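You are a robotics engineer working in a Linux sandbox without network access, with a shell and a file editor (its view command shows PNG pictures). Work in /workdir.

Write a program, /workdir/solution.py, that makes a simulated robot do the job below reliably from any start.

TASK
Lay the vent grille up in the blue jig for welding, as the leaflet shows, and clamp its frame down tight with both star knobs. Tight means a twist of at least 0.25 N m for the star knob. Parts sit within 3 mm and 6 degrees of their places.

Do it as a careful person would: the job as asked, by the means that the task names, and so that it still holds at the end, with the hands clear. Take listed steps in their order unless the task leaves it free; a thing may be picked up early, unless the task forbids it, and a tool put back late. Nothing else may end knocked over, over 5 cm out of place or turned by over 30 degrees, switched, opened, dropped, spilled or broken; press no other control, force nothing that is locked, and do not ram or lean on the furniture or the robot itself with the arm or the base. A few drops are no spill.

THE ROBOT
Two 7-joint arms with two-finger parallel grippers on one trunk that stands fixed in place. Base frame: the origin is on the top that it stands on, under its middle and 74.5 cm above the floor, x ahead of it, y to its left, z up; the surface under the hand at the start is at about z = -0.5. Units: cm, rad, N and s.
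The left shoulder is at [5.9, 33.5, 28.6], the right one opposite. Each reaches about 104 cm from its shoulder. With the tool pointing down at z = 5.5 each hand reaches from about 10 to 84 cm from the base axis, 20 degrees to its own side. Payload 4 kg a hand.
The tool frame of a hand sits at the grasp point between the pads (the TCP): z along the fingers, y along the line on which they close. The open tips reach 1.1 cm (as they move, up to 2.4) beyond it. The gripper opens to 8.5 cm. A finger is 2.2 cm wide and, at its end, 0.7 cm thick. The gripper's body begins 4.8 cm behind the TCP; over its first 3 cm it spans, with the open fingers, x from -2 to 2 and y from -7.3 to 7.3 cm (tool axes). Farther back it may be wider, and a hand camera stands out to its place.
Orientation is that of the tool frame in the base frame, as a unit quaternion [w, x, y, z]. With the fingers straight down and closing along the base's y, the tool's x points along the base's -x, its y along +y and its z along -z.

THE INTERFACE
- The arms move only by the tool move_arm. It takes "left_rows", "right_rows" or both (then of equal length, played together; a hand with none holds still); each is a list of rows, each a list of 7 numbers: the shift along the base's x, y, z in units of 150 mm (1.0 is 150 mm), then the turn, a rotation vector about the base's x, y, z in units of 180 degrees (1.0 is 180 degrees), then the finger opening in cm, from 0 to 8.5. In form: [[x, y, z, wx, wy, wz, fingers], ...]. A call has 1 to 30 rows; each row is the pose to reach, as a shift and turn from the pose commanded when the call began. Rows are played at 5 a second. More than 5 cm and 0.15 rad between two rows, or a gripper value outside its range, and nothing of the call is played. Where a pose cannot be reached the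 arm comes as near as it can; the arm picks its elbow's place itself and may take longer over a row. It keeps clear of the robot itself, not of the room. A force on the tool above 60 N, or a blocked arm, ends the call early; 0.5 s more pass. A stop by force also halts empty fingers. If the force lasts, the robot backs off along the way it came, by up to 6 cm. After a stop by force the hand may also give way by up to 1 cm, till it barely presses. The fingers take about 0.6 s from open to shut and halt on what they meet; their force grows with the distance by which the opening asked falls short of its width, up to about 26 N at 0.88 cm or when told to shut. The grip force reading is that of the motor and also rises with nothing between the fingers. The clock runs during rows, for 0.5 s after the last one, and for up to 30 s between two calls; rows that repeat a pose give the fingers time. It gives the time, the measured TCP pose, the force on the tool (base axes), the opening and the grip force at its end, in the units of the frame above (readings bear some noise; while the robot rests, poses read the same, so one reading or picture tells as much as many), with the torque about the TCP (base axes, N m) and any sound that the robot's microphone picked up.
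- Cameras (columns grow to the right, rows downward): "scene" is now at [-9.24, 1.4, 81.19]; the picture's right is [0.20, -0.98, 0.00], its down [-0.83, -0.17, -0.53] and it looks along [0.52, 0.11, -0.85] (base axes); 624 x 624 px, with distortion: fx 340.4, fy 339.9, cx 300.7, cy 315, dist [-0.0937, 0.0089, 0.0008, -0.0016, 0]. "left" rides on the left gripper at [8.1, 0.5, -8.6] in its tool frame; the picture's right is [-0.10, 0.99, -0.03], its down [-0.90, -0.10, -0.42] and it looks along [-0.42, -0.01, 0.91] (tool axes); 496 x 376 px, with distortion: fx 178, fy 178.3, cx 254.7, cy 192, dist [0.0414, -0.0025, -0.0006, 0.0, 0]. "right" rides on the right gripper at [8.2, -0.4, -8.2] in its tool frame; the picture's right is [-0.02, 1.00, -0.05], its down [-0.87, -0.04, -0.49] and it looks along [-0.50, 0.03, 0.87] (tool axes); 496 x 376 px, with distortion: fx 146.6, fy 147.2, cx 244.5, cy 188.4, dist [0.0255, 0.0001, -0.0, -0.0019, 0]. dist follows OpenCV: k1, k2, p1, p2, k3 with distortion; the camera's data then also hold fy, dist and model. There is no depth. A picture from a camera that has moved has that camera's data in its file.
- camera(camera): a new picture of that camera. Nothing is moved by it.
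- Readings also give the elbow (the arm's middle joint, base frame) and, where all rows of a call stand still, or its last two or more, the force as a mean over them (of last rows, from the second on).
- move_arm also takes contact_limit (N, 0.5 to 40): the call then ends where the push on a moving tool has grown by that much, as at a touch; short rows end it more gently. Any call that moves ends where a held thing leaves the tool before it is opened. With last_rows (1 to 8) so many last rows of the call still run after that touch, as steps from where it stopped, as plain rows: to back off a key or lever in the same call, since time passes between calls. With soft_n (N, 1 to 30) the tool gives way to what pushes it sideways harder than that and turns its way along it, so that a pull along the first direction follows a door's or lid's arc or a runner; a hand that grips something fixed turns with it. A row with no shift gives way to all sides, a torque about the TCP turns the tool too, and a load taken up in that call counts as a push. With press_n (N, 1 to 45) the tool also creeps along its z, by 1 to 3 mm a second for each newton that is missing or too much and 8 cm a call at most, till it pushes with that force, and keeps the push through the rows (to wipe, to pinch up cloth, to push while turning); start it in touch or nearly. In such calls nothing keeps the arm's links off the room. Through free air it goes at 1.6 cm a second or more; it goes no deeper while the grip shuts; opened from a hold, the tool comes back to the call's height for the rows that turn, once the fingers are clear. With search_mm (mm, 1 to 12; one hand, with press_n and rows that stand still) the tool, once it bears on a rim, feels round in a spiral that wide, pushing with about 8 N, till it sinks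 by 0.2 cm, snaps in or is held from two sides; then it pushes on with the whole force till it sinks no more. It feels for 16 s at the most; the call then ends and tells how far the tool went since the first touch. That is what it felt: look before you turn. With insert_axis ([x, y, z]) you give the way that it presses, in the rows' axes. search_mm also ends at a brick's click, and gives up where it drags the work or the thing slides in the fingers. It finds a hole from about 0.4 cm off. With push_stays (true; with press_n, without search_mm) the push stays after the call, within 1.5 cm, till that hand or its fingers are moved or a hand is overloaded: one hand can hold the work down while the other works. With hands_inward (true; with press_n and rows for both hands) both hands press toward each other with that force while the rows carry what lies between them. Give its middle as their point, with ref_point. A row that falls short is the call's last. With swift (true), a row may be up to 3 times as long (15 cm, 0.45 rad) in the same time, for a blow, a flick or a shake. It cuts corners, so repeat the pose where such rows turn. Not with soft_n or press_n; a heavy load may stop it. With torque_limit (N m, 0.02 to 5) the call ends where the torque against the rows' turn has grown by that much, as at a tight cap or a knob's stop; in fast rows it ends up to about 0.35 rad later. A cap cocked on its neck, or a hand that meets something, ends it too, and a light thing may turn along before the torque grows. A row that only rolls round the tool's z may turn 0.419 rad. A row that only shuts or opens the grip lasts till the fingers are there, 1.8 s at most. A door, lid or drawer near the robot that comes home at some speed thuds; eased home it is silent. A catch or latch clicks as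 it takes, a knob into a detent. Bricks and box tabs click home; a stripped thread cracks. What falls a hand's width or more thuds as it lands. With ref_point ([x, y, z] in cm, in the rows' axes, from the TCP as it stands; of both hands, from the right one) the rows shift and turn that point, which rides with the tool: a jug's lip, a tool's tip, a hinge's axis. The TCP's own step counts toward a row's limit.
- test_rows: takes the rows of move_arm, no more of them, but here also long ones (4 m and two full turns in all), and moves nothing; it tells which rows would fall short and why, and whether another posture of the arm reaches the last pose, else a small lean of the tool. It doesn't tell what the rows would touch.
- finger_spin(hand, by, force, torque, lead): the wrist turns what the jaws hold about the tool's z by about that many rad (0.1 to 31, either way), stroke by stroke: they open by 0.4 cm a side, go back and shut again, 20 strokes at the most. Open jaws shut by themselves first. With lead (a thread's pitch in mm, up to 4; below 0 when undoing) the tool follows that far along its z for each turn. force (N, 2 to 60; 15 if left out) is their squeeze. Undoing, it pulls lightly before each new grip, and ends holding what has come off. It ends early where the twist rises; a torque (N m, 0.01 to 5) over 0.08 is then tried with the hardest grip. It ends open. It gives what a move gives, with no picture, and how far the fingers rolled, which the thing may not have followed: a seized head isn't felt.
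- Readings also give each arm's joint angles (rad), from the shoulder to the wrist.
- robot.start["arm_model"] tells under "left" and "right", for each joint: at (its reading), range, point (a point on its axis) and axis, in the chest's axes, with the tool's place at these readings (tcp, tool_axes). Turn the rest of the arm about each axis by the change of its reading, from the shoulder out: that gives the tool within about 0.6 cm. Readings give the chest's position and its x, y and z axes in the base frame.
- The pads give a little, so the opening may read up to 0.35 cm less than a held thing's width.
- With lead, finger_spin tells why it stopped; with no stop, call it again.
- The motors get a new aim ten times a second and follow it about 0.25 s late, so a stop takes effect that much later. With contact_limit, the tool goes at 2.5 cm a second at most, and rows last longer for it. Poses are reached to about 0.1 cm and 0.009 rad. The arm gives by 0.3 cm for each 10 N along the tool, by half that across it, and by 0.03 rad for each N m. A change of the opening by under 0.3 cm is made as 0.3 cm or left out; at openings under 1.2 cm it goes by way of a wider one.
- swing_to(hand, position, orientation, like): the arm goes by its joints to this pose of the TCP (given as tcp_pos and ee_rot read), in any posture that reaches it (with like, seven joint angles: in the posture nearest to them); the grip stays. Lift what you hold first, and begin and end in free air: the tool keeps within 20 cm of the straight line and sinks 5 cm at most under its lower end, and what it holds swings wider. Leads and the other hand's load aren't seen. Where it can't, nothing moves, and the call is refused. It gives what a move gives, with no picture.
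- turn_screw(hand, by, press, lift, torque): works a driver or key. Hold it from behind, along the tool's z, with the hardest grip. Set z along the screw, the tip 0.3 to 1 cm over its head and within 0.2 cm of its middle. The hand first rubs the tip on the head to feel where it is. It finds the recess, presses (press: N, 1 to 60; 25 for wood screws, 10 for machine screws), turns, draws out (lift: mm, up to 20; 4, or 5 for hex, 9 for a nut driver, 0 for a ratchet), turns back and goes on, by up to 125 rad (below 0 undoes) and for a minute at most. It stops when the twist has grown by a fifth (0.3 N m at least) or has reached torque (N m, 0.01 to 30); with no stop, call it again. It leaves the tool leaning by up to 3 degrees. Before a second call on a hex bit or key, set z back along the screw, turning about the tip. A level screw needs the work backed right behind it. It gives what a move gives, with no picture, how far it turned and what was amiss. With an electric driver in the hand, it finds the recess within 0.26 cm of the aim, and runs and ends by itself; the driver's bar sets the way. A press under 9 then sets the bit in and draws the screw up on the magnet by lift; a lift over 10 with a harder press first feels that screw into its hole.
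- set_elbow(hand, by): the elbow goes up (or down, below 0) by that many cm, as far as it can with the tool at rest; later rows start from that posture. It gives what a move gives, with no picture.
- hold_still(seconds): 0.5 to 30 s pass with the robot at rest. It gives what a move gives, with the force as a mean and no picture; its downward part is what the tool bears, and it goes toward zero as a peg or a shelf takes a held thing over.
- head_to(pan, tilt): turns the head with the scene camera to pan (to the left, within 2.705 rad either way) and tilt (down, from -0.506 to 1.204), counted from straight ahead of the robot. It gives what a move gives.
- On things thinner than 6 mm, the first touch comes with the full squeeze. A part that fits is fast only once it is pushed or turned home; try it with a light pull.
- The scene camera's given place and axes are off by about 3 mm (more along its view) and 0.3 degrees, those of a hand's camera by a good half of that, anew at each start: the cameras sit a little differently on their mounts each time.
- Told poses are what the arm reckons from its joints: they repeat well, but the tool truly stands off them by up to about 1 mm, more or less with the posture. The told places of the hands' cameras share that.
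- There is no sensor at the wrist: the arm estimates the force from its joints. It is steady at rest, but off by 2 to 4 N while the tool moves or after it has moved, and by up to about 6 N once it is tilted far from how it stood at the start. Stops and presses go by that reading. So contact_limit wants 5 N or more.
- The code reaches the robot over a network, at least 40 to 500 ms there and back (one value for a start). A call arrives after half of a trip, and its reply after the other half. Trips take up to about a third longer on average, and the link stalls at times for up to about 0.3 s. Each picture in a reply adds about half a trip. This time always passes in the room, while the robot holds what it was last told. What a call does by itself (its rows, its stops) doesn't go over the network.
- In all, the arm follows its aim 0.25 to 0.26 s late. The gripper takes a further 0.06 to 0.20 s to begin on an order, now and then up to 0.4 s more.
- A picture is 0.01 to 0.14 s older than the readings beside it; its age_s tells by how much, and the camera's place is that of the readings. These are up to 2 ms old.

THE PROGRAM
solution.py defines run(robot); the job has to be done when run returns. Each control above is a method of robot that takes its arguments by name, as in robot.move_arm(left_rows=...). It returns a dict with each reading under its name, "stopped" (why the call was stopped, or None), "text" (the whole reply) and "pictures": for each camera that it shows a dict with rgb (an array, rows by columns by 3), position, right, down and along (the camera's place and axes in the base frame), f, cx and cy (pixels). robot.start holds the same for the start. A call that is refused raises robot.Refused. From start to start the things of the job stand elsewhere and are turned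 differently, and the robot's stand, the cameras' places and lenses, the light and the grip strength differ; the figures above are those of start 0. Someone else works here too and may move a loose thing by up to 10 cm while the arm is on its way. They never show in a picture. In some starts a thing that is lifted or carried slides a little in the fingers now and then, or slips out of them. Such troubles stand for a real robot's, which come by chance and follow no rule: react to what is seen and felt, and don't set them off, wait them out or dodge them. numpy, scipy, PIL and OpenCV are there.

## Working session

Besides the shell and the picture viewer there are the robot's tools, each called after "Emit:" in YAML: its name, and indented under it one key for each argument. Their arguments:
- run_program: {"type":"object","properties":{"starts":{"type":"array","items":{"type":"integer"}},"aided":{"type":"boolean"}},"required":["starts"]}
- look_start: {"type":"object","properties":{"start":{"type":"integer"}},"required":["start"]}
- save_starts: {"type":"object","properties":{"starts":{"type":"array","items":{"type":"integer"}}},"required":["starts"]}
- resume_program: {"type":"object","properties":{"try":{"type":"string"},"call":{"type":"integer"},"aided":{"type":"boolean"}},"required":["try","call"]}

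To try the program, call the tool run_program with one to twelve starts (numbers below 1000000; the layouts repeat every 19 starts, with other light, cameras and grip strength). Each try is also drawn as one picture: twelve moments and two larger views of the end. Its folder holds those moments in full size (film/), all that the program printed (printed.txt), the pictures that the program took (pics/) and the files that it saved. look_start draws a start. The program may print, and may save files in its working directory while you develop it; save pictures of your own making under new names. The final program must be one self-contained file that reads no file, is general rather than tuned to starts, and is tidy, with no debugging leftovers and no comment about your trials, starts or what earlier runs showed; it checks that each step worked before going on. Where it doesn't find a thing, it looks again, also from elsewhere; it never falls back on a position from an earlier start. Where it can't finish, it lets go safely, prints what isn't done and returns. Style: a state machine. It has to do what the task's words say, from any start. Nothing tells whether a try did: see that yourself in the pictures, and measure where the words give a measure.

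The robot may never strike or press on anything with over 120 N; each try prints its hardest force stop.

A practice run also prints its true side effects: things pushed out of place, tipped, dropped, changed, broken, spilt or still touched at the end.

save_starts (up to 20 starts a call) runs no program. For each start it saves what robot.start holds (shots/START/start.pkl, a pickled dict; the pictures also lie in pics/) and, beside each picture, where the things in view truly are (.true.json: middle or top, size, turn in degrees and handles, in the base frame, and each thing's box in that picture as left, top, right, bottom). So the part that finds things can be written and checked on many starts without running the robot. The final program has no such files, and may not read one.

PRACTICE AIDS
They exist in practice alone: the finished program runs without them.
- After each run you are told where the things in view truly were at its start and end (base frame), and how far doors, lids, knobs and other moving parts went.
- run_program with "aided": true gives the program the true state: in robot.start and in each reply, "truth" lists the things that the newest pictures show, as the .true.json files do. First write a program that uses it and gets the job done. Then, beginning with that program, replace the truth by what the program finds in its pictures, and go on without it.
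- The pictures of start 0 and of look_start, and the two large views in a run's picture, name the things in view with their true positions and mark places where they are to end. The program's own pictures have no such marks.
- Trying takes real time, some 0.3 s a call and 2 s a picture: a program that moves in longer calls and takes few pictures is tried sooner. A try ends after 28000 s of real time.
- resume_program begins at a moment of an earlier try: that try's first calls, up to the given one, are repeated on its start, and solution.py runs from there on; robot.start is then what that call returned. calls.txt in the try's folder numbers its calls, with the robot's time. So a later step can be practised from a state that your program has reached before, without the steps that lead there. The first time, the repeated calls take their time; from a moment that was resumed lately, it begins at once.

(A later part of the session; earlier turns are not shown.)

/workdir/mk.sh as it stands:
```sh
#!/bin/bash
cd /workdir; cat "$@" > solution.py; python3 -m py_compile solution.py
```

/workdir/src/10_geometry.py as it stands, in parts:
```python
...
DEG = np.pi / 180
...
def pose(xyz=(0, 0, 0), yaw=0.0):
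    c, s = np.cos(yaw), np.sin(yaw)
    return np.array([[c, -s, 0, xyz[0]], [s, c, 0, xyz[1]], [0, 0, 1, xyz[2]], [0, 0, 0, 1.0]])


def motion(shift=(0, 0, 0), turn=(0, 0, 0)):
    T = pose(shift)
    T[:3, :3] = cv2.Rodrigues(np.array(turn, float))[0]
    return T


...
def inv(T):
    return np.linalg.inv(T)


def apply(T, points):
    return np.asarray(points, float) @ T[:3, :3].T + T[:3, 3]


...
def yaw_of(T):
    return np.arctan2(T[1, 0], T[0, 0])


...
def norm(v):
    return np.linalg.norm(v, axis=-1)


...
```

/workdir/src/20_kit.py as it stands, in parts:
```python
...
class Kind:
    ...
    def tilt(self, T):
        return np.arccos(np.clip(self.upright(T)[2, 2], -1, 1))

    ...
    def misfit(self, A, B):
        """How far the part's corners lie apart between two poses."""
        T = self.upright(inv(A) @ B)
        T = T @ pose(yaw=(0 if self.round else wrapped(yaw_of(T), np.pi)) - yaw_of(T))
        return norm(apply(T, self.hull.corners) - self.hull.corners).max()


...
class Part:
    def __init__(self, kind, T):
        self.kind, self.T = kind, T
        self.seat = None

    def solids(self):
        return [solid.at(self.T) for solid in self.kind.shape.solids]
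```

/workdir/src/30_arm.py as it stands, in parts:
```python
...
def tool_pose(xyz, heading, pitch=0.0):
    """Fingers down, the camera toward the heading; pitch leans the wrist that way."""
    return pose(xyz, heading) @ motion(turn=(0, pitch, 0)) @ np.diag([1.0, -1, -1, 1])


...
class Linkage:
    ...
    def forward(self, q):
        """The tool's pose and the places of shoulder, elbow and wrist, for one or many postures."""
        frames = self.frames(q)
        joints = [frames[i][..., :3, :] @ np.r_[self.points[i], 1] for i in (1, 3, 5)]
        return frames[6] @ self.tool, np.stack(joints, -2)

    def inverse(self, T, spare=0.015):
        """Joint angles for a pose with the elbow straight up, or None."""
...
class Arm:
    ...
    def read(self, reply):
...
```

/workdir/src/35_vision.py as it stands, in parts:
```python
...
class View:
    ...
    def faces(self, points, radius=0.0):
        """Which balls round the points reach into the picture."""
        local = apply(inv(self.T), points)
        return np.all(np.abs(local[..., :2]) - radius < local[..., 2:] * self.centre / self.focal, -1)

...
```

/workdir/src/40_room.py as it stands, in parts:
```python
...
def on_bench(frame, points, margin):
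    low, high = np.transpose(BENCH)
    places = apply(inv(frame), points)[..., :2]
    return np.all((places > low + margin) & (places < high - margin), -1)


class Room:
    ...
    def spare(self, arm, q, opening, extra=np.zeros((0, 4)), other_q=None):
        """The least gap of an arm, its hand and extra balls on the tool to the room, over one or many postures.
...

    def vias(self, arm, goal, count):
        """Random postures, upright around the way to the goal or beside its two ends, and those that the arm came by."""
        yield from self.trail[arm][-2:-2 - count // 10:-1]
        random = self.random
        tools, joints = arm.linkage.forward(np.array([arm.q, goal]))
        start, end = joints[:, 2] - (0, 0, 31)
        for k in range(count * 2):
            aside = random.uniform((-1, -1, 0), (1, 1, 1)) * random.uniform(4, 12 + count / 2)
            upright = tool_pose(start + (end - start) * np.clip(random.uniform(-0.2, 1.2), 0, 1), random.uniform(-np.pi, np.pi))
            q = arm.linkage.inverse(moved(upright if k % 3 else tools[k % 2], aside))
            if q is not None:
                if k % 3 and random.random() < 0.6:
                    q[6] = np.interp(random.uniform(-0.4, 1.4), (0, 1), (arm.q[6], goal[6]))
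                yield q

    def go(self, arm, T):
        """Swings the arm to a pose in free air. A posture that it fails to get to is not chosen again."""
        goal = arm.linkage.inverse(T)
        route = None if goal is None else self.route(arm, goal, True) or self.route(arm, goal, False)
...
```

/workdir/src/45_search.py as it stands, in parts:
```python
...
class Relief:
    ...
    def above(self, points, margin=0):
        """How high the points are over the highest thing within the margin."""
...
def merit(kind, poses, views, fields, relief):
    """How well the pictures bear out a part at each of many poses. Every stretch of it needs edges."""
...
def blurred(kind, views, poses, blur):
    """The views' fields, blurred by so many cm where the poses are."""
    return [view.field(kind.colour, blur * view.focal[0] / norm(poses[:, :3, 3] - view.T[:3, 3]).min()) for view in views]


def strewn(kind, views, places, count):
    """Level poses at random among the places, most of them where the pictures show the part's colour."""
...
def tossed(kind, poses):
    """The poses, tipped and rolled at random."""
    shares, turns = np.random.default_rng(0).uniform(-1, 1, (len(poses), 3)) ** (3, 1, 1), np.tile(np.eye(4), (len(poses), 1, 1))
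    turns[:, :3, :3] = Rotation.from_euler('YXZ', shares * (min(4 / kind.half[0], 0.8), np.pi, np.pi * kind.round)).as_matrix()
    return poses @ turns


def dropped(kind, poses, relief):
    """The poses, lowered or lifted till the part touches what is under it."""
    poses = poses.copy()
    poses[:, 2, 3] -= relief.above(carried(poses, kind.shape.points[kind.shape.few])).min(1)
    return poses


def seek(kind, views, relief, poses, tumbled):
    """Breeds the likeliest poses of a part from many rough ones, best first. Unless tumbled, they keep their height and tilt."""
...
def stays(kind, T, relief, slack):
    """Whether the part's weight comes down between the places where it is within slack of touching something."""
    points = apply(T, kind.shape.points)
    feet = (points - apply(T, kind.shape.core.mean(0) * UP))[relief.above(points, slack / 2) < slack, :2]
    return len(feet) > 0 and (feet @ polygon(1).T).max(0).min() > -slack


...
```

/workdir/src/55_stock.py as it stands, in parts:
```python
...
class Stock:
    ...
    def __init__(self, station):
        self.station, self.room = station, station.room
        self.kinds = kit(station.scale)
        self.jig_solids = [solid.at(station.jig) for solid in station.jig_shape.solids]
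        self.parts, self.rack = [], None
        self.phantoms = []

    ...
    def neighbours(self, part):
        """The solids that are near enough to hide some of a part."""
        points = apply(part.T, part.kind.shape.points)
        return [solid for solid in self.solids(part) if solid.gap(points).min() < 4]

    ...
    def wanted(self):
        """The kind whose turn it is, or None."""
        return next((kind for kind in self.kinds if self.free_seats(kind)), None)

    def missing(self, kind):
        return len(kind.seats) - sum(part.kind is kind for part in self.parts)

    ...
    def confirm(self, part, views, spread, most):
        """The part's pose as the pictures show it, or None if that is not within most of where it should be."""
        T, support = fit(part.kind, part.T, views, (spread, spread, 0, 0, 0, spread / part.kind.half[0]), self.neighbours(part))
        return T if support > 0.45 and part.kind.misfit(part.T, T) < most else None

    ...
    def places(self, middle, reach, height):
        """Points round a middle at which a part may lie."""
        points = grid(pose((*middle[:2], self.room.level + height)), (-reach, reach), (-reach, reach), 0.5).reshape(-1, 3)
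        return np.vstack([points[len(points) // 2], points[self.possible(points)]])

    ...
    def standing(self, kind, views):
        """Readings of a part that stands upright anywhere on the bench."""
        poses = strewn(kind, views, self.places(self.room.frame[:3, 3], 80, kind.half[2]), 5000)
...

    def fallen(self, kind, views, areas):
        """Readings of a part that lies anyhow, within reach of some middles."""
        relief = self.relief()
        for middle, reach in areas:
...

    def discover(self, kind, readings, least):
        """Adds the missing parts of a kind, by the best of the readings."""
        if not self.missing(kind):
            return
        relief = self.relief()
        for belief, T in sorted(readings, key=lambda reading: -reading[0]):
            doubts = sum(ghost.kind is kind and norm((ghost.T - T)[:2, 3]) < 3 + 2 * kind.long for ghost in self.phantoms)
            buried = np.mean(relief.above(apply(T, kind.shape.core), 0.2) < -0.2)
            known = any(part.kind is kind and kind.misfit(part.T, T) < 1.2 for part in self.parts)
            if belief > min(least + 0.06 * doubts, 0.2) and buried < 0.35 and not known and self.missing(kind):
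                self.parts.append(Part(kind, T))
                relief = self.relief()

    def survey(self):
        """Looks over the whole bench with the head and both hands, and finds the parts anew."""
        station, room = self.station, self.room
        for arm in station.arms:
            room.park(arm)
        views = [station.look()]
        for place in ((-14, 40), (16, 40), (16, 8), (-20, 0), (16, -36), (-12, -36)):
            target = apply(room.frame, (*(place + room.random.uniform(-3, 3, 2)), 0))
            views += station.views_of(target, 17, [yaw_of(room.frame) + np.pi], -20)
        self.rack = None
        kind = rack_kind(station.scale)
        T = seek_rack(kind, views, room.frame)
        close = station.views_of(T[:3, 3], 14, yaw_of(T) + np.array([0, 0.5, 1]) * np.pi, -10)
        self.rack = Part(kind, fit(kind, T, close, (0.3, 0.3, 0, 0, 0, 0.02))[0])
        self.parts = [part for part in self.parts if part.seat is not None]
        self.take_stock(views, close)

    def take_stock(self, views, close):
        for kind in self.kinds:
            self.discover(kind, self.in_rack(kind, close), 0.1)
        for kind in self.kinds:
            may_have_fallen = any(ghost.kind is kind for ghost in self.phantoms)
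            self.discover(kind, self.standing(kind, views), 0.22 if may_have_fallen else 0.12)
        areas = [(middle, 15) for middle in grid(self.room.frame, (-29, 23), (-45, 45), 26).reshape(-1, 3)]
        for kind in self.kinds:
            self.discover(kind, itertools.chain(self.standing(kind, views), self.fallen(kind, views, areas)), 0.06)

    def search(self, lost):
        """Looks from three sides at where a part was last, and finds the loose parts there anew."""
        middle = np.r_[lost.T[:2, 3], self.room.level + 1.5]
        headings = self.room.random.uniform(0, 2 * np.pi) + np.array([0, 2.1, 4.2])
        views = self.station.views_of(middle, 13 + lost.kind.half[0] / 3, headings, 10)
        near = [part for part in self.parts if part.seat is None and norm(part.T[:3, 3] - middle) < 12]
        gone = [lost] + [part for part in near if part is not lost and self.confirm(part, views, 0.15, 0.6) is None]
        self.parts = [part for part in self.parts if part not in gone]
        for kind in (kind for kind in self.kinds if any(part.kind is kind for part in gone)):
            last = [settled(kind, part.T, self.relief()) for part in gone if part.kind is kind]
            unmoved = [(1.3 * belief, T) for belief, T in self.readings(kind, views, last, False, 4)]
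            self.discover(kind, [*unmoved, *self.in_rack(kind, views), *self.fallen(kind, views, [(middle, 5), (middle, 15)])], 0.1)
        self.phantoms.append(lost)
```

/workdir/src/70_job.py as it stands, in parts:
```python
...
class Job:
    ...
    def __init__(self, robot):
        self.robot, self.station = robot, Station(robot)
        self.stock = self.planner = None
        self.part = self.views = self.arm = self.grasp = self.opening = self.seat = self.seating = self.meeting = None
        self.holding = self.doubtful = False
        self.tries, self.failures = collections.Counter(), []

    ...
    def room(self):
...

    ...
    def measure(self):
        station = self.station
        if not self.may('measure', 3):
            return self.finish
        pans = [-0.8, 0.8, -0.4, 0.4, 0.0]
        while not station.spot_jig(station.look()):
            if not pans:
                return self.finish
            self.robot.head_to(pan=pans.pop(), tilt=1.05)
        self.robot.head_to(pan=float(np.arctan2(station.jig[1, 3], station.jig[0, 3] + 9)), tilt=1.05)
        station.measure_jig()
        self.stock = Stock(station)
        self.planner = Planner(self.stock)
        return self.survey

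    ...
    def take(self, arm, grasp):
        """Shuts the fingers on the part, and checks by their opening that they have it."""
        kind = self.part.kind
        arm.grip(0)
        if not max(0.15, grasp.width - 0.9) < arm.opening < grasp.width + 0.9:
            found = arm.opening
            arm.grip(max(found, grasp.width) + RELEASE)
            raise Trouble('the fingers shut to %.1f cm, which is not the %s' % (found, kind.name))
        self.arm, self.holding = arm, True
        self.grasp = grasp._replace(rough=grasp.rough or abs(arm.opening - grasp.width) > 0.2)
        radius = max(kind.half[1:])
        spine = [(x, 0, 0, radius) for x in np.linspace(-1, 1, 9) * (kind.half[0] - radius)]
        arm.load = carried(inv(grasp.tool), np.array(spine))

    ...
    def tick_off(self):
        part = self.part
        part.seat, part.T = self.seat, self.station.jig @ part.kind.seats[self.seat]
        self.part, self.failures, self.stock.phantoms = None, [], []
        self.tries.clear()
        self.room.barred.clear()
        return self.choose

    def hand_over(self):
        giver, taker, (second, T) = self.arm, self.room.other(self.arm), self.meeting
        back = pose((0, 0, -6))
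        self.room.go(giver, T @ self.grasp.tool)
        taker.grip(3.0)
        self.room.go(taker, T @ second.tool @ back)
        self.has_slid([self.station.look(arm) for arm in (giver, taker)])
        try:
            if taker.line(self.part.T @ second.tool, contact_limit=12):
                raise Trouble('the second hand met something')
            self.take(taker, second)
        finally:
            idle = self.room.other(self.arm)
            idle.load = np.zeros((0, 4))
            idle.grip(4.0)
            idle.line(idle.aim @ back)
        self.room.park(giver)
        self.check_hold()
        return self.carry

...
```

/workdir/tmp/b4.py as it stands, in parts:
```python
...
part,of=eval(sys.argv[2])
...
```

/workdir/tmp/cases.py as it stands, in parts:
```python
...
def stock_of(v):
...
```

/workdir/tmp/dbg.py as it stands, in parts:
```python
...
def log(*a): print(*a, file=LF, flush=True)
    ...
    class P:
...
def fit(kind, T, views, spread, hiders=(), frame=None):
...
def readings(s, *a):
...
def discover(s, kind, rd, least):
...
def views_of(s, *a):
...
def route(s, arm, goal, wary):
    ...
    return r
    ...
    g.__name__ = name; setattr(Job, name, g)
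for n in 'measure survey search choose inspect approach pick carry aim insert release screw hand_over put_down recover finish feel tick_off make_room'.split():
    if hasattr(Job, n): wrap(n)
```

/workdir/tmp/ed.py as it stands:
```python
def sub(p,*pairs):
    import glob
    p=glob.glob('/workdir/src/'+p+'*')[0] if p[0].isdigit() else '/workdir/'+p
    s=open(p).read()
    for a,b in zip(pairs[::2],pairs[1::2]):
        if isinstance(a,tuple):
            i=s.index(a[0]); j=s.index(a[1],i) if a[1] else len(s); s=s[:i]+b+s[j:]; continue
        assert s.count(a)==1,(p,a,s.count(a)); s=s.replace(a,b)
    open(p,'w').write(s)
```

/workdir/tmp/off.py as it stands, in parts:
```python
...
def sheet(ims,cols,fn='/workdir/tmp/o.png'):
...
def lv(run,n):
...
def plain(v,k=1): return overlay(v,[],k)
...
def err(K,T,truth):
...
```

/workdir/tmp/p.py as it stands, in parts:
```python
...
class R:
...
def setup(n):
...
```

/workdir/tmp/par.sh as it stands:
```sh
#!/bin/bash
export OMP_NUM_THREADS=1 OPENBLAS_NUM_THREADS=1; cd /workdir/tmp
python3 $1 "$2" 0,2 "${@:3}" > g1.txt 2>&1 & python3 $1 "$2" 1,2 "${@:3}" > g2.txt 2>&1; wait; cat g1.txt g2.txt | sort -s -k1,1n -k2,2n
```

```bash
cd /workdir/tmp; n=$(grep -n "INJECT drop long bar" ../runs/015_start31/log.txt | cut -d: -f1); tail -n +$n ../runs/015_start31/log.txt | grep -v "best 0.00\|CHOOSE\|RECOVER\|ring\|clamp\|knob\|rack\|short bar\|APPROACH\|fit appr\|INSPECT\|views v\([0-9]*\)-\1" | cut -c1-150 | head -50; for s in 20 22 24 26 28 31; do grep -A8 "INJECT drag" ../runs/015_start$s/log.txt | grep "INJECT\|FOUND [a-z]* [a-z]* *v\|FOUND [a-z]* v" | sed 's/ *INJECT //; s/ err.*tilt//; s/  */ /g' | tr '\n' ' ' | sed 's/drag /\n/g'; done; echo
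```

```text
  INJECT drop long bar [ 23.89 -27.06  18.97]
  TROUBLE the long bar has left the fingers
SEARCH t833 r705 c82 
  views v71-73
  FOUND no long bar best 0.10
SURVEY t868 r752 c104 
  views v81-83
  FOUND no long bar best 0.05
  FOUND no long bar best 0.09
  found long bar v74 [ 21.7 -22.7   3.3] b 0.15 err [ 3.96 -1.06  1.95] tilt 0/31
  fit inspect long bar v84 [ 21.7 -22.7   3.3] d [ 0.45 -0.25  0.  ] [0.  0.  0.3] sup 0.35 0.00 err [ 4.4  -1.34  1.95] tilt 0/31
SEARCH t1038 r1030 c240 
  views v85-87
  FOUND no long bar best 0.10
SURVEY t1055 r1069 c266 
  views v95-97
  FOUND no long bar best 0.05
  FOUND no long bar best 0.08
  found long bar v88 [ 17.7 -51.7   0.6] b 0.30 err [-9.81 24.43 -0.7 ] tilt 137/31
  fit inspect long bar v98 [ 17.7 -51.7   0.6] d [-0.   -0.48  0.  ] [-0.  -0.  -0.4] sup 0.81 0.00 err [-9.99 23.87 -0.7 ] tilt 137/31
SEARCH t1266 r1367 c408 
  views v100-102
  FOUND no long bar best 0.15
SURVEY t1291 r1397 c419 
  views v110-112
  FOUND no long bar best 0.05
  FOUND no long bar best 0.08
  found long bar v103 [ 16.8 -51.1   0.7] b 0.26 err [  8.94 -24.38  -0.61] tilt 48/31
  fit inspect long bar v113 [ 16.8 -51.1   0.7] d [-0.06 -0.58  0.  ] [-0.   0.   1.2] sup 0.86 0.00 err [  8.37 -25.13  -0.61] tilt 48/31
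PICK t1470 r1650 c553 long bar right w0.49 op2.49 rough1 at [0.  0.  0.1] z[-0.06  0.74 -0.67]
  fit pick long bar v115 [ 16.3 -51.6   0.7] d [0.04 0.08 0.  ] [ 0.   0.  -1.2] sup 0.55 0.00 err [  9.04 -24.93  -0.61] tilt 48/31
  play take [0.   0.04 0.05] F [2. 1. 1.] M [ 0.    0.12 -0.1 ] op 0.00 
  play take [-0.01  0.04  0.04] F [2. 1. 1.] M [ 0.01  0.13 -0.1 ] op 1.30 
  TROUBLE the fingers shut to 0.0 cm, which is not the long bar
SEARCH t1485 r1659 c553 
  views v116-118
  FOUND no long bar best 0.03
SURVEY t1508 r1685 c565 
  views v126-128
  FOUND no long bar best 0.05
  FOUND no long bar best 0.09
  found long bar v119 [ 18.4 -52.1   0.8] b 0.30 err [ 10.4  -24.44  -0.54] tilt 141/31
  fit inspect long bar v129 [ 18.4 -52.1   0.8] d [-0.02 -1.03  0.  ] [-0.  -0.   2.1] sup 0.70 0.00 err [  9.43 -25.84  -0.54] tilt 141/31
SEARCH t1665 r1958 c708 
  views v130-132
  FOUND no long bar best 0.13
SURVEY t1696 r1989 c721 
FINISH t1696 r1989 c721 

long tube [40.28 63.33 0.89] way left [-3.7 1.53 0. ] 
ring [ 47.98 -14.28 0.89] way right [2.83 2.83 0. ] 
clamp [52.64 15.51 0.4 ] way left [ 3.7 -1.53 0. ] 
knob [ 38.59 -20.66 1.13] way right [-1.53 -3.7 0. ] 
long tube [43.08 35.18 0.65] way left [-3.7 -1.53 0. ] 
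short bar [18.17 -5.48 -0.1 ] way left [1.53 3.7 0. ] 
ring [56.2 -8.11 0.65] way right [2.83 2.83 0. ] 
clamp [67.28 46.29 0.15] way left [-3.7 1.53 0. ] 
long tube [32.23 21.98 0.55] way left [-3.7 -1.53 0. ] 
long bar [39.44 28.93 0.55] way left [-0. -4. 0.] 
ring [55.55 6.35 0.55] way left [0. 4. 0.] 
knob [ 62.73 -27.12 0.81] way right [ 2.83 -2.83 0. ] 
long tube [42.09 35.84 0.28] way left [-2.83 2.83 0. ] 
ring [45.35 -7.88 0.28] way right [4. 0. 0.] 
clamp [50.27 34.03 -0.21] way left [4. 0. 0.] 
knob [60.63 7.41 0.68] way right [1.53 3.7 0. ] 
long tube [21.27 64.79 0.05] way left [3.7 1.53 0. ] 
long bar [ 36.23 -32.63 -0.74] way right [4. 0. 0.] 
ring [41.28 -7.76 0.05] way right [ 1.53 -3.7 0. ] 
clamp [ 42.62 -14.53 -0.48] way right [-1.53 3.7 0. ] 
knob [ 57.32 -21.42 0.32] way right [-1.53 3.7 0. ] 
long tube [49.19 27.44 0.09] way left [ 2.83 -2.83 0. ] 
```

```bash
cd /workdir/tmp && python3 - <<'E'
import re,glob,numpy as np
vec=lambda s:np.array(re.search(r'\[(.*?)\]',s)[1].split(),float)
for f in sorted(glob.glob('/workdir/runs/015*/log.txt')):
    L=open(f).read().split('\n')
    for i,l in enumerate(L):
        if 'INJECT drag' in l:
            k=l.split('drag ')[1].split(' [')[0]; w=[x for x in L[i:i+5] if 'INJECT way' in x][0]; F=[x for x in L[i:i+25] if 'FOUND '+k in x]
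            print(k,F and (vec(F[0])-vec(l)-vec(w)).round(1)[:2],end='; ')
from off import *
sheet([plain(lv('015_start31',n),.8) for n in (71,72,73,81,82,98)],3)
E
```

```text
long tube [1.  0.3]; ring [-0.6 -0.6]; clamp [-0.  -0.1]; knob [-0.1 -0. ]; long tube [0.1 0.1]; short bar [-0.1 -0.1]; ring [-2.7 -2.9]; clamp [0.  0.1]; long tube [0.2 0. ]; long bar [-0.   1.4]; ring [ 0.1 -0.2]; knob [0.  0.1]; long tube [0.2 0. ]; ring [-0.2  0.1]; clamp [-0.2 -0. ]; knob [-1.2 -2.7]; long tube [-0.2 -0. ]; long bar [ 0.1 -0.1]; ring [-0.1  0.4]; clamp [ 0.1 -0.1]; knob [ 0.9 -2.4]; long tube [-0. -0.]; 
```

View /workdir/tmp/o.png

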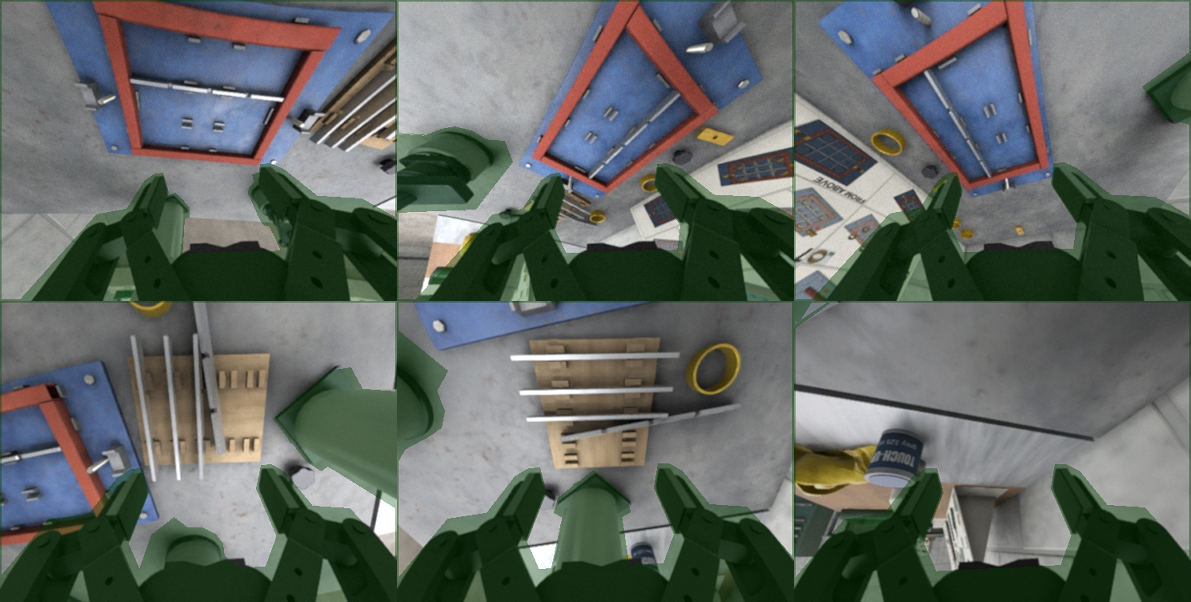

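```bash
cd /workdir/tmp && python3 - <<'E'
from ed import *
sub('20','''        self.seat = None

    def solids''','''        self.seat, self.was_held = None, False

    def solids''')
sub('55', ('''        for belief, T in sorted(readings''','''    def survey'''), '''        readings = [(belief, self.doubts(kind, T), T) for belief, T in readings if on_bench(self.room.frame, T[:3, 3], 3 * kind.long)]
        for belief, doubts, T in sorted(readings, key=lambda reading: -reading[0] * 0.6 ** reading[1]):
            buried = np.mean(relief.above(apply(T, kind.shape.core), 0.2) < -0.2)
            known = any(part.kind is kind and kind.misfit(part.T, T) < 1.2 for part in self.parts)
            if belief > min(least + 0.06 * doubts, max(least, 0.2)) and buried < 0.35 and not known and self.missing(kind):
                self.parts.append(Part(kind, T))
                relief = self.relief()

    def doubts(self, kind, T):
        """How often a part that was seen about there could not be taken."""
        return sum(part.kind is kind and not part.was_held and norm((part.T - T)[:2, 3]) < 3 + 2 * kind.long for part in self.lost)

''','self.phantoms = []','self.lost = []','any(ghost.kind is kind for ghost in self.phantoms)','any(part.kind is kind for part in self.lost)',
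'self.phantoms.append(lost)','self.lost.append(lost)',
'''            self.discover(kind, itertools.chain(self.standing(kind, views), self.fallen(kind, views, areas)), 0.06)
''','''            on_rack = self.fallen(kind, close, [(self.rack.T[:3, 3], 12)])
            self.discover(kind, itertools.chain(self.standing(kind, views), self.fallen(kind, views, areas), on_rack), 0.06)
''')
sub('70','self.stock.phantoms','self.stock.lost','self.arm, self.holding = arm, True','self.arm, self.holding, self.part.was_held = arm, True, True')
E
grep -n phantom ../src/* *.py | cut -c1-100; cat b4.py; ./par.sh b4.py 015_start31 | cut -c1-300
```

```text
# replay first surveys
from cases import *
import b3
part,of=eval(sys.argv[2])
for j,f in enumerate(sorted(glob.glob('/workdir/runs/%s/log.txt'%sys.argv[1]))):
    if j%of!=part: continue
    run=f.split('/')[-2]; s=open(f).read(); a=re.search(r'seek_rack rack v(\d+)',s); b=re.search(r'survey rack v(\d+)',s)
    if not b: continue
    a,b=int(a[1]),int(b[1]); views=[lv(run,i) for i in range(a,b)]; close=[lv(run,i) for i in range(b,b+3)]
    st,_=stock_of(lv(run,b+3)); st.parts=[]; b3.B[:]=[]; t=time.time(); st.take_stock(views,close); tr=[t for v in views+close for t in v.truth or []]; o=[]
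    for p in st.parts:
        bl=[b for b,T in b3.B if T is p.T][0]; e=err(p.kind,p.T,tr)
        o.append('%s%.2f%s'%(''.join(w[0] for w in p.kind.name.split()),bl,'' if e is None or norm(e[:3])<.35 else '!%.1f'%norm(e[:3])))
    print(run[9:],' '.join(o),len(o),'%.0fs'%(time.time()-t),flush=True)
31 lb0.33 lb0.26 sb0.48 sb0.35 sb0.25 lt0.46 lt0.41 st0.50 st0.48 r0.48 r0.46 r0.46 r0.45 c0.47 c0.37 k0.30!56.4 k0.19 17 18s
```

```bash
cd /workdir/tmp && python3 l.py 015_start28 | head -3; grep -n "TROUBLE\|SURVEY\|INJECT dr\|FOUND [^n]\|MAKE_ROOM\|HAND_OVER\|rough1\|found short bar" ../runs/015_start28/log.txt | sed -n '/drop short bar/,$p' | sed 's/  */ /g' | cut -c1-130 | head -50; grep -c "^SURVEY" ../runs/01[35]*/log.txt | tr '\n' ' '; grep -n "unwary\|Error" ../runs/01[345]*/log.txt | cut -c1-160
```

```text
== 015_start28 876 FINISH t4731 r4279 c935 
60  INJECT drag long tube [21.27 64.79 0.05]
61 MAKE_ROOM t350 r313 c46 
365: INJECT drop short bar [26.28 2.56 11.62]
366: TROUBLE the short bar has left the fingers
370: FOUND short bar v141 [32.1 22.1 3.2] b 0.11 
381: TROUBLE the fingers shut to 0.0 cm, which is not the short bar
385: FOUND short bar v147 [50.1 32. 0.8] b 0.13 
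392:PICK t1947 r1927 c466 short bar left w0.53 op2.53 rough1 at [8.17 0. 0.39] z[-0.06 0.59 -0.81]
394: TROUBLE the short bar is no longer between the fingers
399: FOUND short bar v153 [42.5 24.5 1.1] b 0.18 
406: FOUND short bar v157 [42.7 20.5 0.1] b 0.12 
414:SURVEY t2122 r2086 c524 
424: found short bar v171 [ 26.1 -15. 1.3] b 0.50 
438: found short bar v164 [28.1 3.1 2.4] b 0.25 
445:PICK t2311 r2318 c643 short bar right w2.12 op4.12 rough1 at [ 1.3 -0.3 0. ] z[-0.01 -0. -1. ]
454: FOUND short bar v177 [ 42.7 -17.6 0.5] b 0.37 
461:PICK t2410 r2415 c666 short bar right w2.17 op4.17 rough1 at [ 0. -0.28 -0.1 ] z[-0.12 0.34 -0.93]
465: TROUBLE the fingers shut to 1.0 cm, which is not the short bar
472: FOUND short bar v183 [ 43. -17.6 0.4] b 0.41 
496:PICK t2550 r2537 c689 short bar right w2.17 op4.17 rough1 at [ 0. -0.28 -0.1 ] z[-0.12 0.34 -0.93]
504: FOUND short bar v195 [ 42.1 -32.4 -0.7] b 0.55 
515:HAND_OVER t2642 r2622 c707 
551: INJECT drag ring [41.28 -7.76 0.05]
552:MAKE_ROOM t2823 r2839 c713 
561: FOUND ring v213 [ 42.7 -11.1 -0. ] b 0.36 
590: INJECT drop ring [21.48 8.81 8.16]
591: TROUBLE the ring has left the fingers
595: FOUND ring v227 [21.5 9. 1.1] b 0.30 
618: FOUND ring v233 [ 42.6 -14.5 -0. ] b 0.36 
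647: INJECT drop clamp [28.13 3.05 8.38]
648: TROUBLE the clamp has left the fingers
652: FOUND clamp v247 [27.6 -4.2 1.5] b 0.33 
659:PICK t3269 r3175 c764 clamp left w2.54 op4.54 rough1 at [-0.27 0. -0.75] z[ 0.23 0. -0.97]
667: FOUND clamp v253 [ 42.6 -14.5 -0.5] b 0.48 
671: INJECT drag clamp [ 42.62 -14.53 -0.48]
672:MAKE_ROOM t3353 r3233 c771 
681: FOUND clamp v257 [ 41.2 -10.9 -0.5] b 0.48 
705:PICK t3469 r3313 c780 clamp left w7.41 op8.50 rough1 at [-0. -0.02 -0.12] z[-0.17 0. -0.98]
714: FOUND clamp v269 [ 42.6 -14.5 -0.5] b 0.47 
743: INJECT drop knob [ 36.79 -10.79 15.26]
744: TROUBLE the knob has left the fingers
749:SURVEY t3642 r3449 c803 
769:PICK t3826 r3617 c884 knob right w3.83 op5.83 rough1 at [-0.1 -0.17 0.49] z[-0.21 0.42 -0.88]
777: FOUND knob v299 [ 45.7 -14.7 0.3] b 0.31 err [0.07 0.07 0.02] tilt 0/0
781: INJECT drag knob [ 57.32 -21.42 0.32]
782:MAKE_ROOM t3899 r3673 c898 
791: FOUND knob v303 [ 56.7 -20.1 0.5] b 0.47 err [ 7.87 -9.29 0.2 ] tilt 57/0
798:PICK t3979 r3731 c911 knob right w3.83 op5.83 rough1 at [0.03 0.05 0.61] z[-0.36 0.42 -0.83]
805: TROUBLE? unwary right None [-0.1 0.51 -0.04 2.48 1.38 -0.46 -0.3 ] [ 0.32 0.48 -0. 1.84 -0.04 1. -0.15]
806: TROUBLE? unwary right 3 [-0.1 0.51 -0.04 2.48 1.38 -0.46 -0.3 ] [ 0.28 0.47 -0. 1.86 -0.08 0.98 -0.35]
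809: FOUND knob v309 [ 39.6 -20.6 0.3] b 0.28 err [-6.31 -5.8 0.02] tilt 0/0
../runs/013_start11/log.txt:3 ../runs/013_start13/log.txt:2 ../runs/013_start15/log.txt:7 ../runs/013_start17/log.txt:1 ../runs/013_start4/log.txt:2 ../runs/013_start8/log.txt:1 ../runs/015_start20/log.txt:3 ../runs/015_start22/log.txt:2 ../runs/015_start24/log.txt:1 ../runs/015_start26/log.txt:2 ../runs/015_start28/log.txt:5 ../runs/015_start31/log.txt:6 ../runs/015_start20/log.txt:599:  TROUBLE? unwary right None [-0.72  1.22 -0.84  1.73 -0.05  1.08  2.18] [ 0.58  0.38 -0.    1.97  0.2   0.88  0.96]
../runs/015_start20/log.txt:600:  TROUBLE? unwary right None [-0.72  1.22 -0.84  1.73 -0.05  1.08  2.18] [ 0.55  0.41 -0.    1.93  0.16  0.93  0.75]
../runs/015_start20/log.txt:601:  TROUBLE? unwary right None [-0.72  1.22 -0.84  1.73 -0.05  1.08  2.18] [ 0.59  0.35 -0.    2.03  0.23  0.82  1.18]
../runs/015_start28/log.txt:805:  TROUBLE? unwary right None [-0.1   0.51 -0.04  2.48  1.38 -0.46 -0.3 ] [ 0.32  0.48 -0.    1.84 -0.04  1.   -0.15]
../runs/015_start28/log.txt:806:  TROUBLE? unwary right 3 [-0.1   0.51 -0.04  2.48  1.38 -0.46 -0.3 ] [ 0.28  0.47 -0.    1.86 -0.08  0.98 -0.35]
```

```bash
cd /workdir/tmp && python3 - <<'E'
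from ed import *
sub('40', ('    def vias','    def go'), '''    def vias(self, arm, goal, count):
        """Postures that the arm came by, and random ones: upright around the way to the goal, or over its two ends."""
        yield from self.trail[arm][-2:-2 - count // 10:-1]
        random, ends = self.random, np.array([arm.q, goal])
        start, end = arm.linkage.forward(ends)[1][:, 2] - (0, 0, 31)
        for k in range(count // 2):
            swivel, shoulder, elbow = random.uniform((-0.2, -0.25, -0.25), (0.2, 0, 0.15))
            yield np.clip(ends[k % 2] + (swivel, shoulder, 0, elbow, 0, 0, 0), *(arm.linkage.limits + (0.02, -0.02)).T)
        for _ in range(count * 3 // 2):
            place = start + (end - start) * np.clip(random.uniform(-0.2, 1.2), 0, 1)
            place += random.uniform((-1, -1, 0), (1, 1, 1)) * random.uniform(4, 12 + count / 2)
            q = arm.linkage.inverse(tool_pose(place, random.uniform(-np.pi, np.pi)))
            if q is not None:
                if random.random() < 0.6:
                    q[6] = np.interp(random.uniform(-0.4, 1.4), (0, 1), ends[:, 6])
                yield q

''')
E
export OMP_NUM_THREADS=1 OPENBLAS_NUM_THREADS=1; (timeout 560 python3 r.py "range(0,19,2)" & timeout 560 python3 r.py "range(1,19,2)"; wait) | tr '\n' ';'; python3 - <<'E'
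from p import *
for n,a,b in ((1,[-0.72,1.22,-0.84,1.73,-0.05,1.08,2.18],[0.58,0.38,0,1.97,0.2,0.88,0.96]),(9,[-0.1,0.51,-0.04,2.48,1.38,-0.46,-0.3],[0.32,0.48,0,1.84,-0.04,1,-0.15])):
    st,sk=setup(n); L,R=st.arms; L.q=np.array([-1.307,-0.3,0,1.55,0,1.891,0]); R.q=np.array(a); R.opening=5; st.room.headroom=9
    print(R.linkage.forward(R.q)[0][:3,3],st.room.spare(R,R.q,5),[r and len(r) for r in (st.room.route(R,np.array(b),w) for w in (1,1,0))])
E
```

```text
0 [57. 67.  2.] ;1 [57. 79.  4.] ;2 [58. 76.  3.] ;3 [57. 66.  2.] ;5 [59. 68.  2.] ;4 [58. 79.  8.] ;7 [55. 69.  4.] ;6 [59. 71.  4.] ;9 [58. 82.  7.] ;8 [59. 70.  3.] ;11 [58. 70.  2.] ;10 [58. 65.  2.] ;13 [56. 71.  3.] ;12 [55. 79.  6.] knob:put unwary(1s);15 [59. 71.  3.] ;14 [56. 69.  2.] ;17 [58. 74.  3.] ;16 [57. 74.  3.] ;18 [57. 73.  4.] ;[ 38.725 -20.159   7.361] 3.802498753404852 [3, 3, 3]
[ 38.816 -21.109   7.491] 5.633522645730449 [2, 2, 2]
```

```bash
cd /workdir/tmp && cat > b5.py <<'E'
# replay later surveys
from cases import *
import b3
part,of=eval(sys.argv[2]); j=0
for f in sorted(glob.glob('/workdir/runs/%s/log.txt'%sys.argv[1])):
  run=f.split('/')[-2]; s=open(f).read()
  for a,b in list(zip(re.findall(r'seek_rack rack v(\d+)',s),re.findall(r'survey rack v(\d+)',s)))[1:]:
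    j+=1
    if j%of!=part: continue
    a,b=int(a),int(b); views=[lv(run,i) for i in range(a,b)]; close=[lv(run,i) for i in range(b,b+3)]
    st,_=stock_of(lv(run,b+3)); st.parts=[p for p in st.parts if p.seat is not None]; K=st.wanted(); g=Part(K,np.eye(4)); st.lost=[g]; b3.B[:]=[]; t=time.time(); st.take_stock(views,close); tr=[t for v in views+close for t in v.truth or []]; o=[]
    for p in st.parts:
        if p.seat is not None or p.kind is not K: continue
        bl=[b for b,T in b3.B if T is p.T][0]; e=err(p.kind,p.T,tr)
        o.append('%s %.2f %s'%(K.name,bl,e))
    print(run[9:],a,' '.join(o),len(st.parts),'%.0fs'%(time.time()-t),flush=True)
E
./par.sh b5.py 015_start31
```

```text
31 74 long bar 0.15 [-1.32  2.65  1.95 -7.8   0.   31.  ] 17 132s
31 88 long bar 0.16 [-0.6   2.1   1.95 -6.82  0.   31.  ] 17 133s
31 103 long bar 0.18 [-0.55  2.2   1.95 -6.02  0.   31.  ] 17 132s
31 119 long bar 0.15 [-1.42  2.85  1.95 -7.04  0.   31.  ] 17 139s
```

```bash
cd /workdir/tmp && cat > d4.py <<'E'
from cases import *
run='015_start31'; a,b=74,81
views=[lv(run,i) for i in range(a,b)]; close=[lv(run,i) for i in range(b,b+3)]
st,_=stock_of(lv(run,b+3)); K=st.wanted(); st.parts=[p for p in st.parts if p.seat is not None or p.kind is not K]; rel=st.relief()
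best=[]
for roll in (31,-31):
    T=pose((23.9,-26.1,1.3),146*DEG)@motion(turn=(roll*DEG,0,0))
    print(roll,[merit(K,T[None],close,blurred(K,close,T[None],bl),rel).round(2) for bl in (.6,.5,.22,.12,.06)],[(round(x,2),t[:3,3].round(1),round(K.tilt(t)/DEG)) for x,t in st.readings(K,close,[T],True,1)], np.mean(rel.above(apply(T,K.shape.core),.2)<-.2),stays(K,T,rel,.8),fit(K,T,close,(.3,.1,.15,.1,.01,.01),st.neighbours(Part(K,T)))[1]); best.append(T)
poses = strewn(K, close, st.places(st.rack.T[:3,3], 12, 1.2), 12000)
for rough, tumbled in [(poses[:4000] @ rest, False) for rest in K.rests] + [(tossed(K, poses), True)]:
    D=dropped(K, rough, rel); P=seek(K, close, rel, D, tumbled); sc=merit(K,P,close,blurred(K,close,P,.06),rel)
    print(tumbled,np.sort([min(K.misfit(T,B) for B in best) for T in D if norm(T[:2,3]-(23.9,-26.1))<2])[:4]); print([(T[:3,3].round(1).tolist(),round(K.tilt(T)/DEG),round(float(s),2)) for T,s in zip(P[:8:2],sc[::2])])
    print('   ',[(round(x,2),t[:3,3].round(1).tolist(),round(K.tilt(t)/DEG)) for x,t in sorted(st.readings(K,close,P,tumbled,4),key=lambda r:-r[0])[:3]])
E
python3 d4.py | sed 's/np.float64//g'
```

```text
31 [array([0.19]), array([0.21]), array([0.27]), array([0.29]), array([0.31])] [((0.04), array([ 24. , -25.8,   1.2]), 47), ((0.1), array([ 23.8, -26.2,   1.5]), 90), ((0.08), array([ 23.8, -26.2,   1.6]), 90)] 0.0 True 0.6641804759194775
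-31 [array([0.14]), array([0.15]), array([0.18]), array([0.19]), array([0.2])] [((0.01), array([ 23.9, -26.1,   1.3]), 37), ((0.07), array([ 24.1, -25.6,   1.1]), 1), ((0.04), array([ 24.3, -25.2,   2.4]), 0)] 0.1 True 0.424656237567966
False [1.969 2.44  2.641 3.087]
[([22.8, -23.1, 3.3], 0, 0.39), ([24.3, -25.7, 2.4], 0, 0.31), ([20.4, -21.2, 3.3], 0, 0.27), ([22.8, -14.3, 3.3], 0, 0.24)]
    [((0.08), [22.9, -23.3, 3.3], 0), ((0.08), [22.2, -22.7, 3.3], 0), ((0.04), [24.3, -25.2, 2.4], 0)]
False [2.1   2.386 2.993 3.108]
[([21.8, -23.2, 2.5], 90, 0.29), ([23.4, -24.9, 2.5], 90, 0.26), ([20.7, -23.1, 2.5], 90, 0.24), ([25.7, -26.9, 2.5], 90, 0.23)]
    [((0.04), [21.4, -22.9, 2.5], 90), ((0.03), [21.4, -22.9, 2.5], 90), ((0.01), [23.6, -24.8, 2.5], 90)]
False [3.226 3.426 3.471 3.831]
[([22.6, -23.0, 3.3], 180, 0.4), ([23.9, -25.3, 2.4], 180, 0.35), ([25.2, -26.5, 1.3], 180, 0.31), ([25.4, -27.1, 1.3], 180, 0.23)]
    [((0.08), [24.2, -25.6, 2.4], 180), ((0.07), [22.8, -23.3, 3.3], 180), ((0.05), [25.2, -26.3, 1.3], 180)]
True [2.013 2.026 2.064 2.461]
[([24.5, -26.3, 1.2], 150, 0.44), ([22.5, -22.8, 3.1], 178, 0.4), ([22.4, -22.8, 3.2], 3, 0.4), ([25.0, -25.1, 3.9], 165, 0.38)]
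    [((0.11), [24.1, -25.6, 1.4], 176), ((0.1), [23.8, -25.9, 1.2], 148), ((0.1), [23.9, -26.0, 1.1], 148)]
```

```bash
cd /workdir/tmp && python3 - <<'E'
from ed import *
sub('55','''        return sum(part.kind is kind and not part.was_held and norm((part.T - T)[:2, 3]) < 3 + 2 * kind.long for part in self.lost)
''','''        to_part, near = inv(pose(T[:3, 3], yaw_of(T))), (8, 1.2) if kind.long else 2.5
        return sum(np.all(np.abs((to_part @ part.T)[:2, 3]) < near) for part in self.lost if part.kind is kind and not part.was_held)
''')
sub('70','self.holding = self.doubtful = False','self.holding = self.doubtful = self.reviewed = False','''            return self.finish
        loose =''','''            return self.finish
        if kind.sort == 'clamp' and not self.reviewed:
            return self.review
        loose =''','''    def hand_over(self):
''','''    def review(self):
        """Before the clamps go on, looks again at all that is laid up. A part that seems amiss is open again."""
        station, self.reviewed = self.station, True
        views = [view for y in (7, -7) for view in station.views_of(apply(station.jig, (0, y, 2)), 13, [yaw_of(station.jig) + np.pi], -20)]
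        for part in self.stock.parts:
            if part.seat is not None and self.stock.confirm(part, views, 0.1, 0.4) is None:
                part.seat = None
        return self.choose

    def hand_over(self):
        """Passes a bar that was picked up flat to the other hand, which takes it by its faces."""
''')
sub('tmp/dbg.py',"tick_off make_room'","tick_off make_room review'")
E
cd .. && ./mk.sh src/* tmp/dbg.py && python3 -c "import solution"
```

```text
(no output)
```

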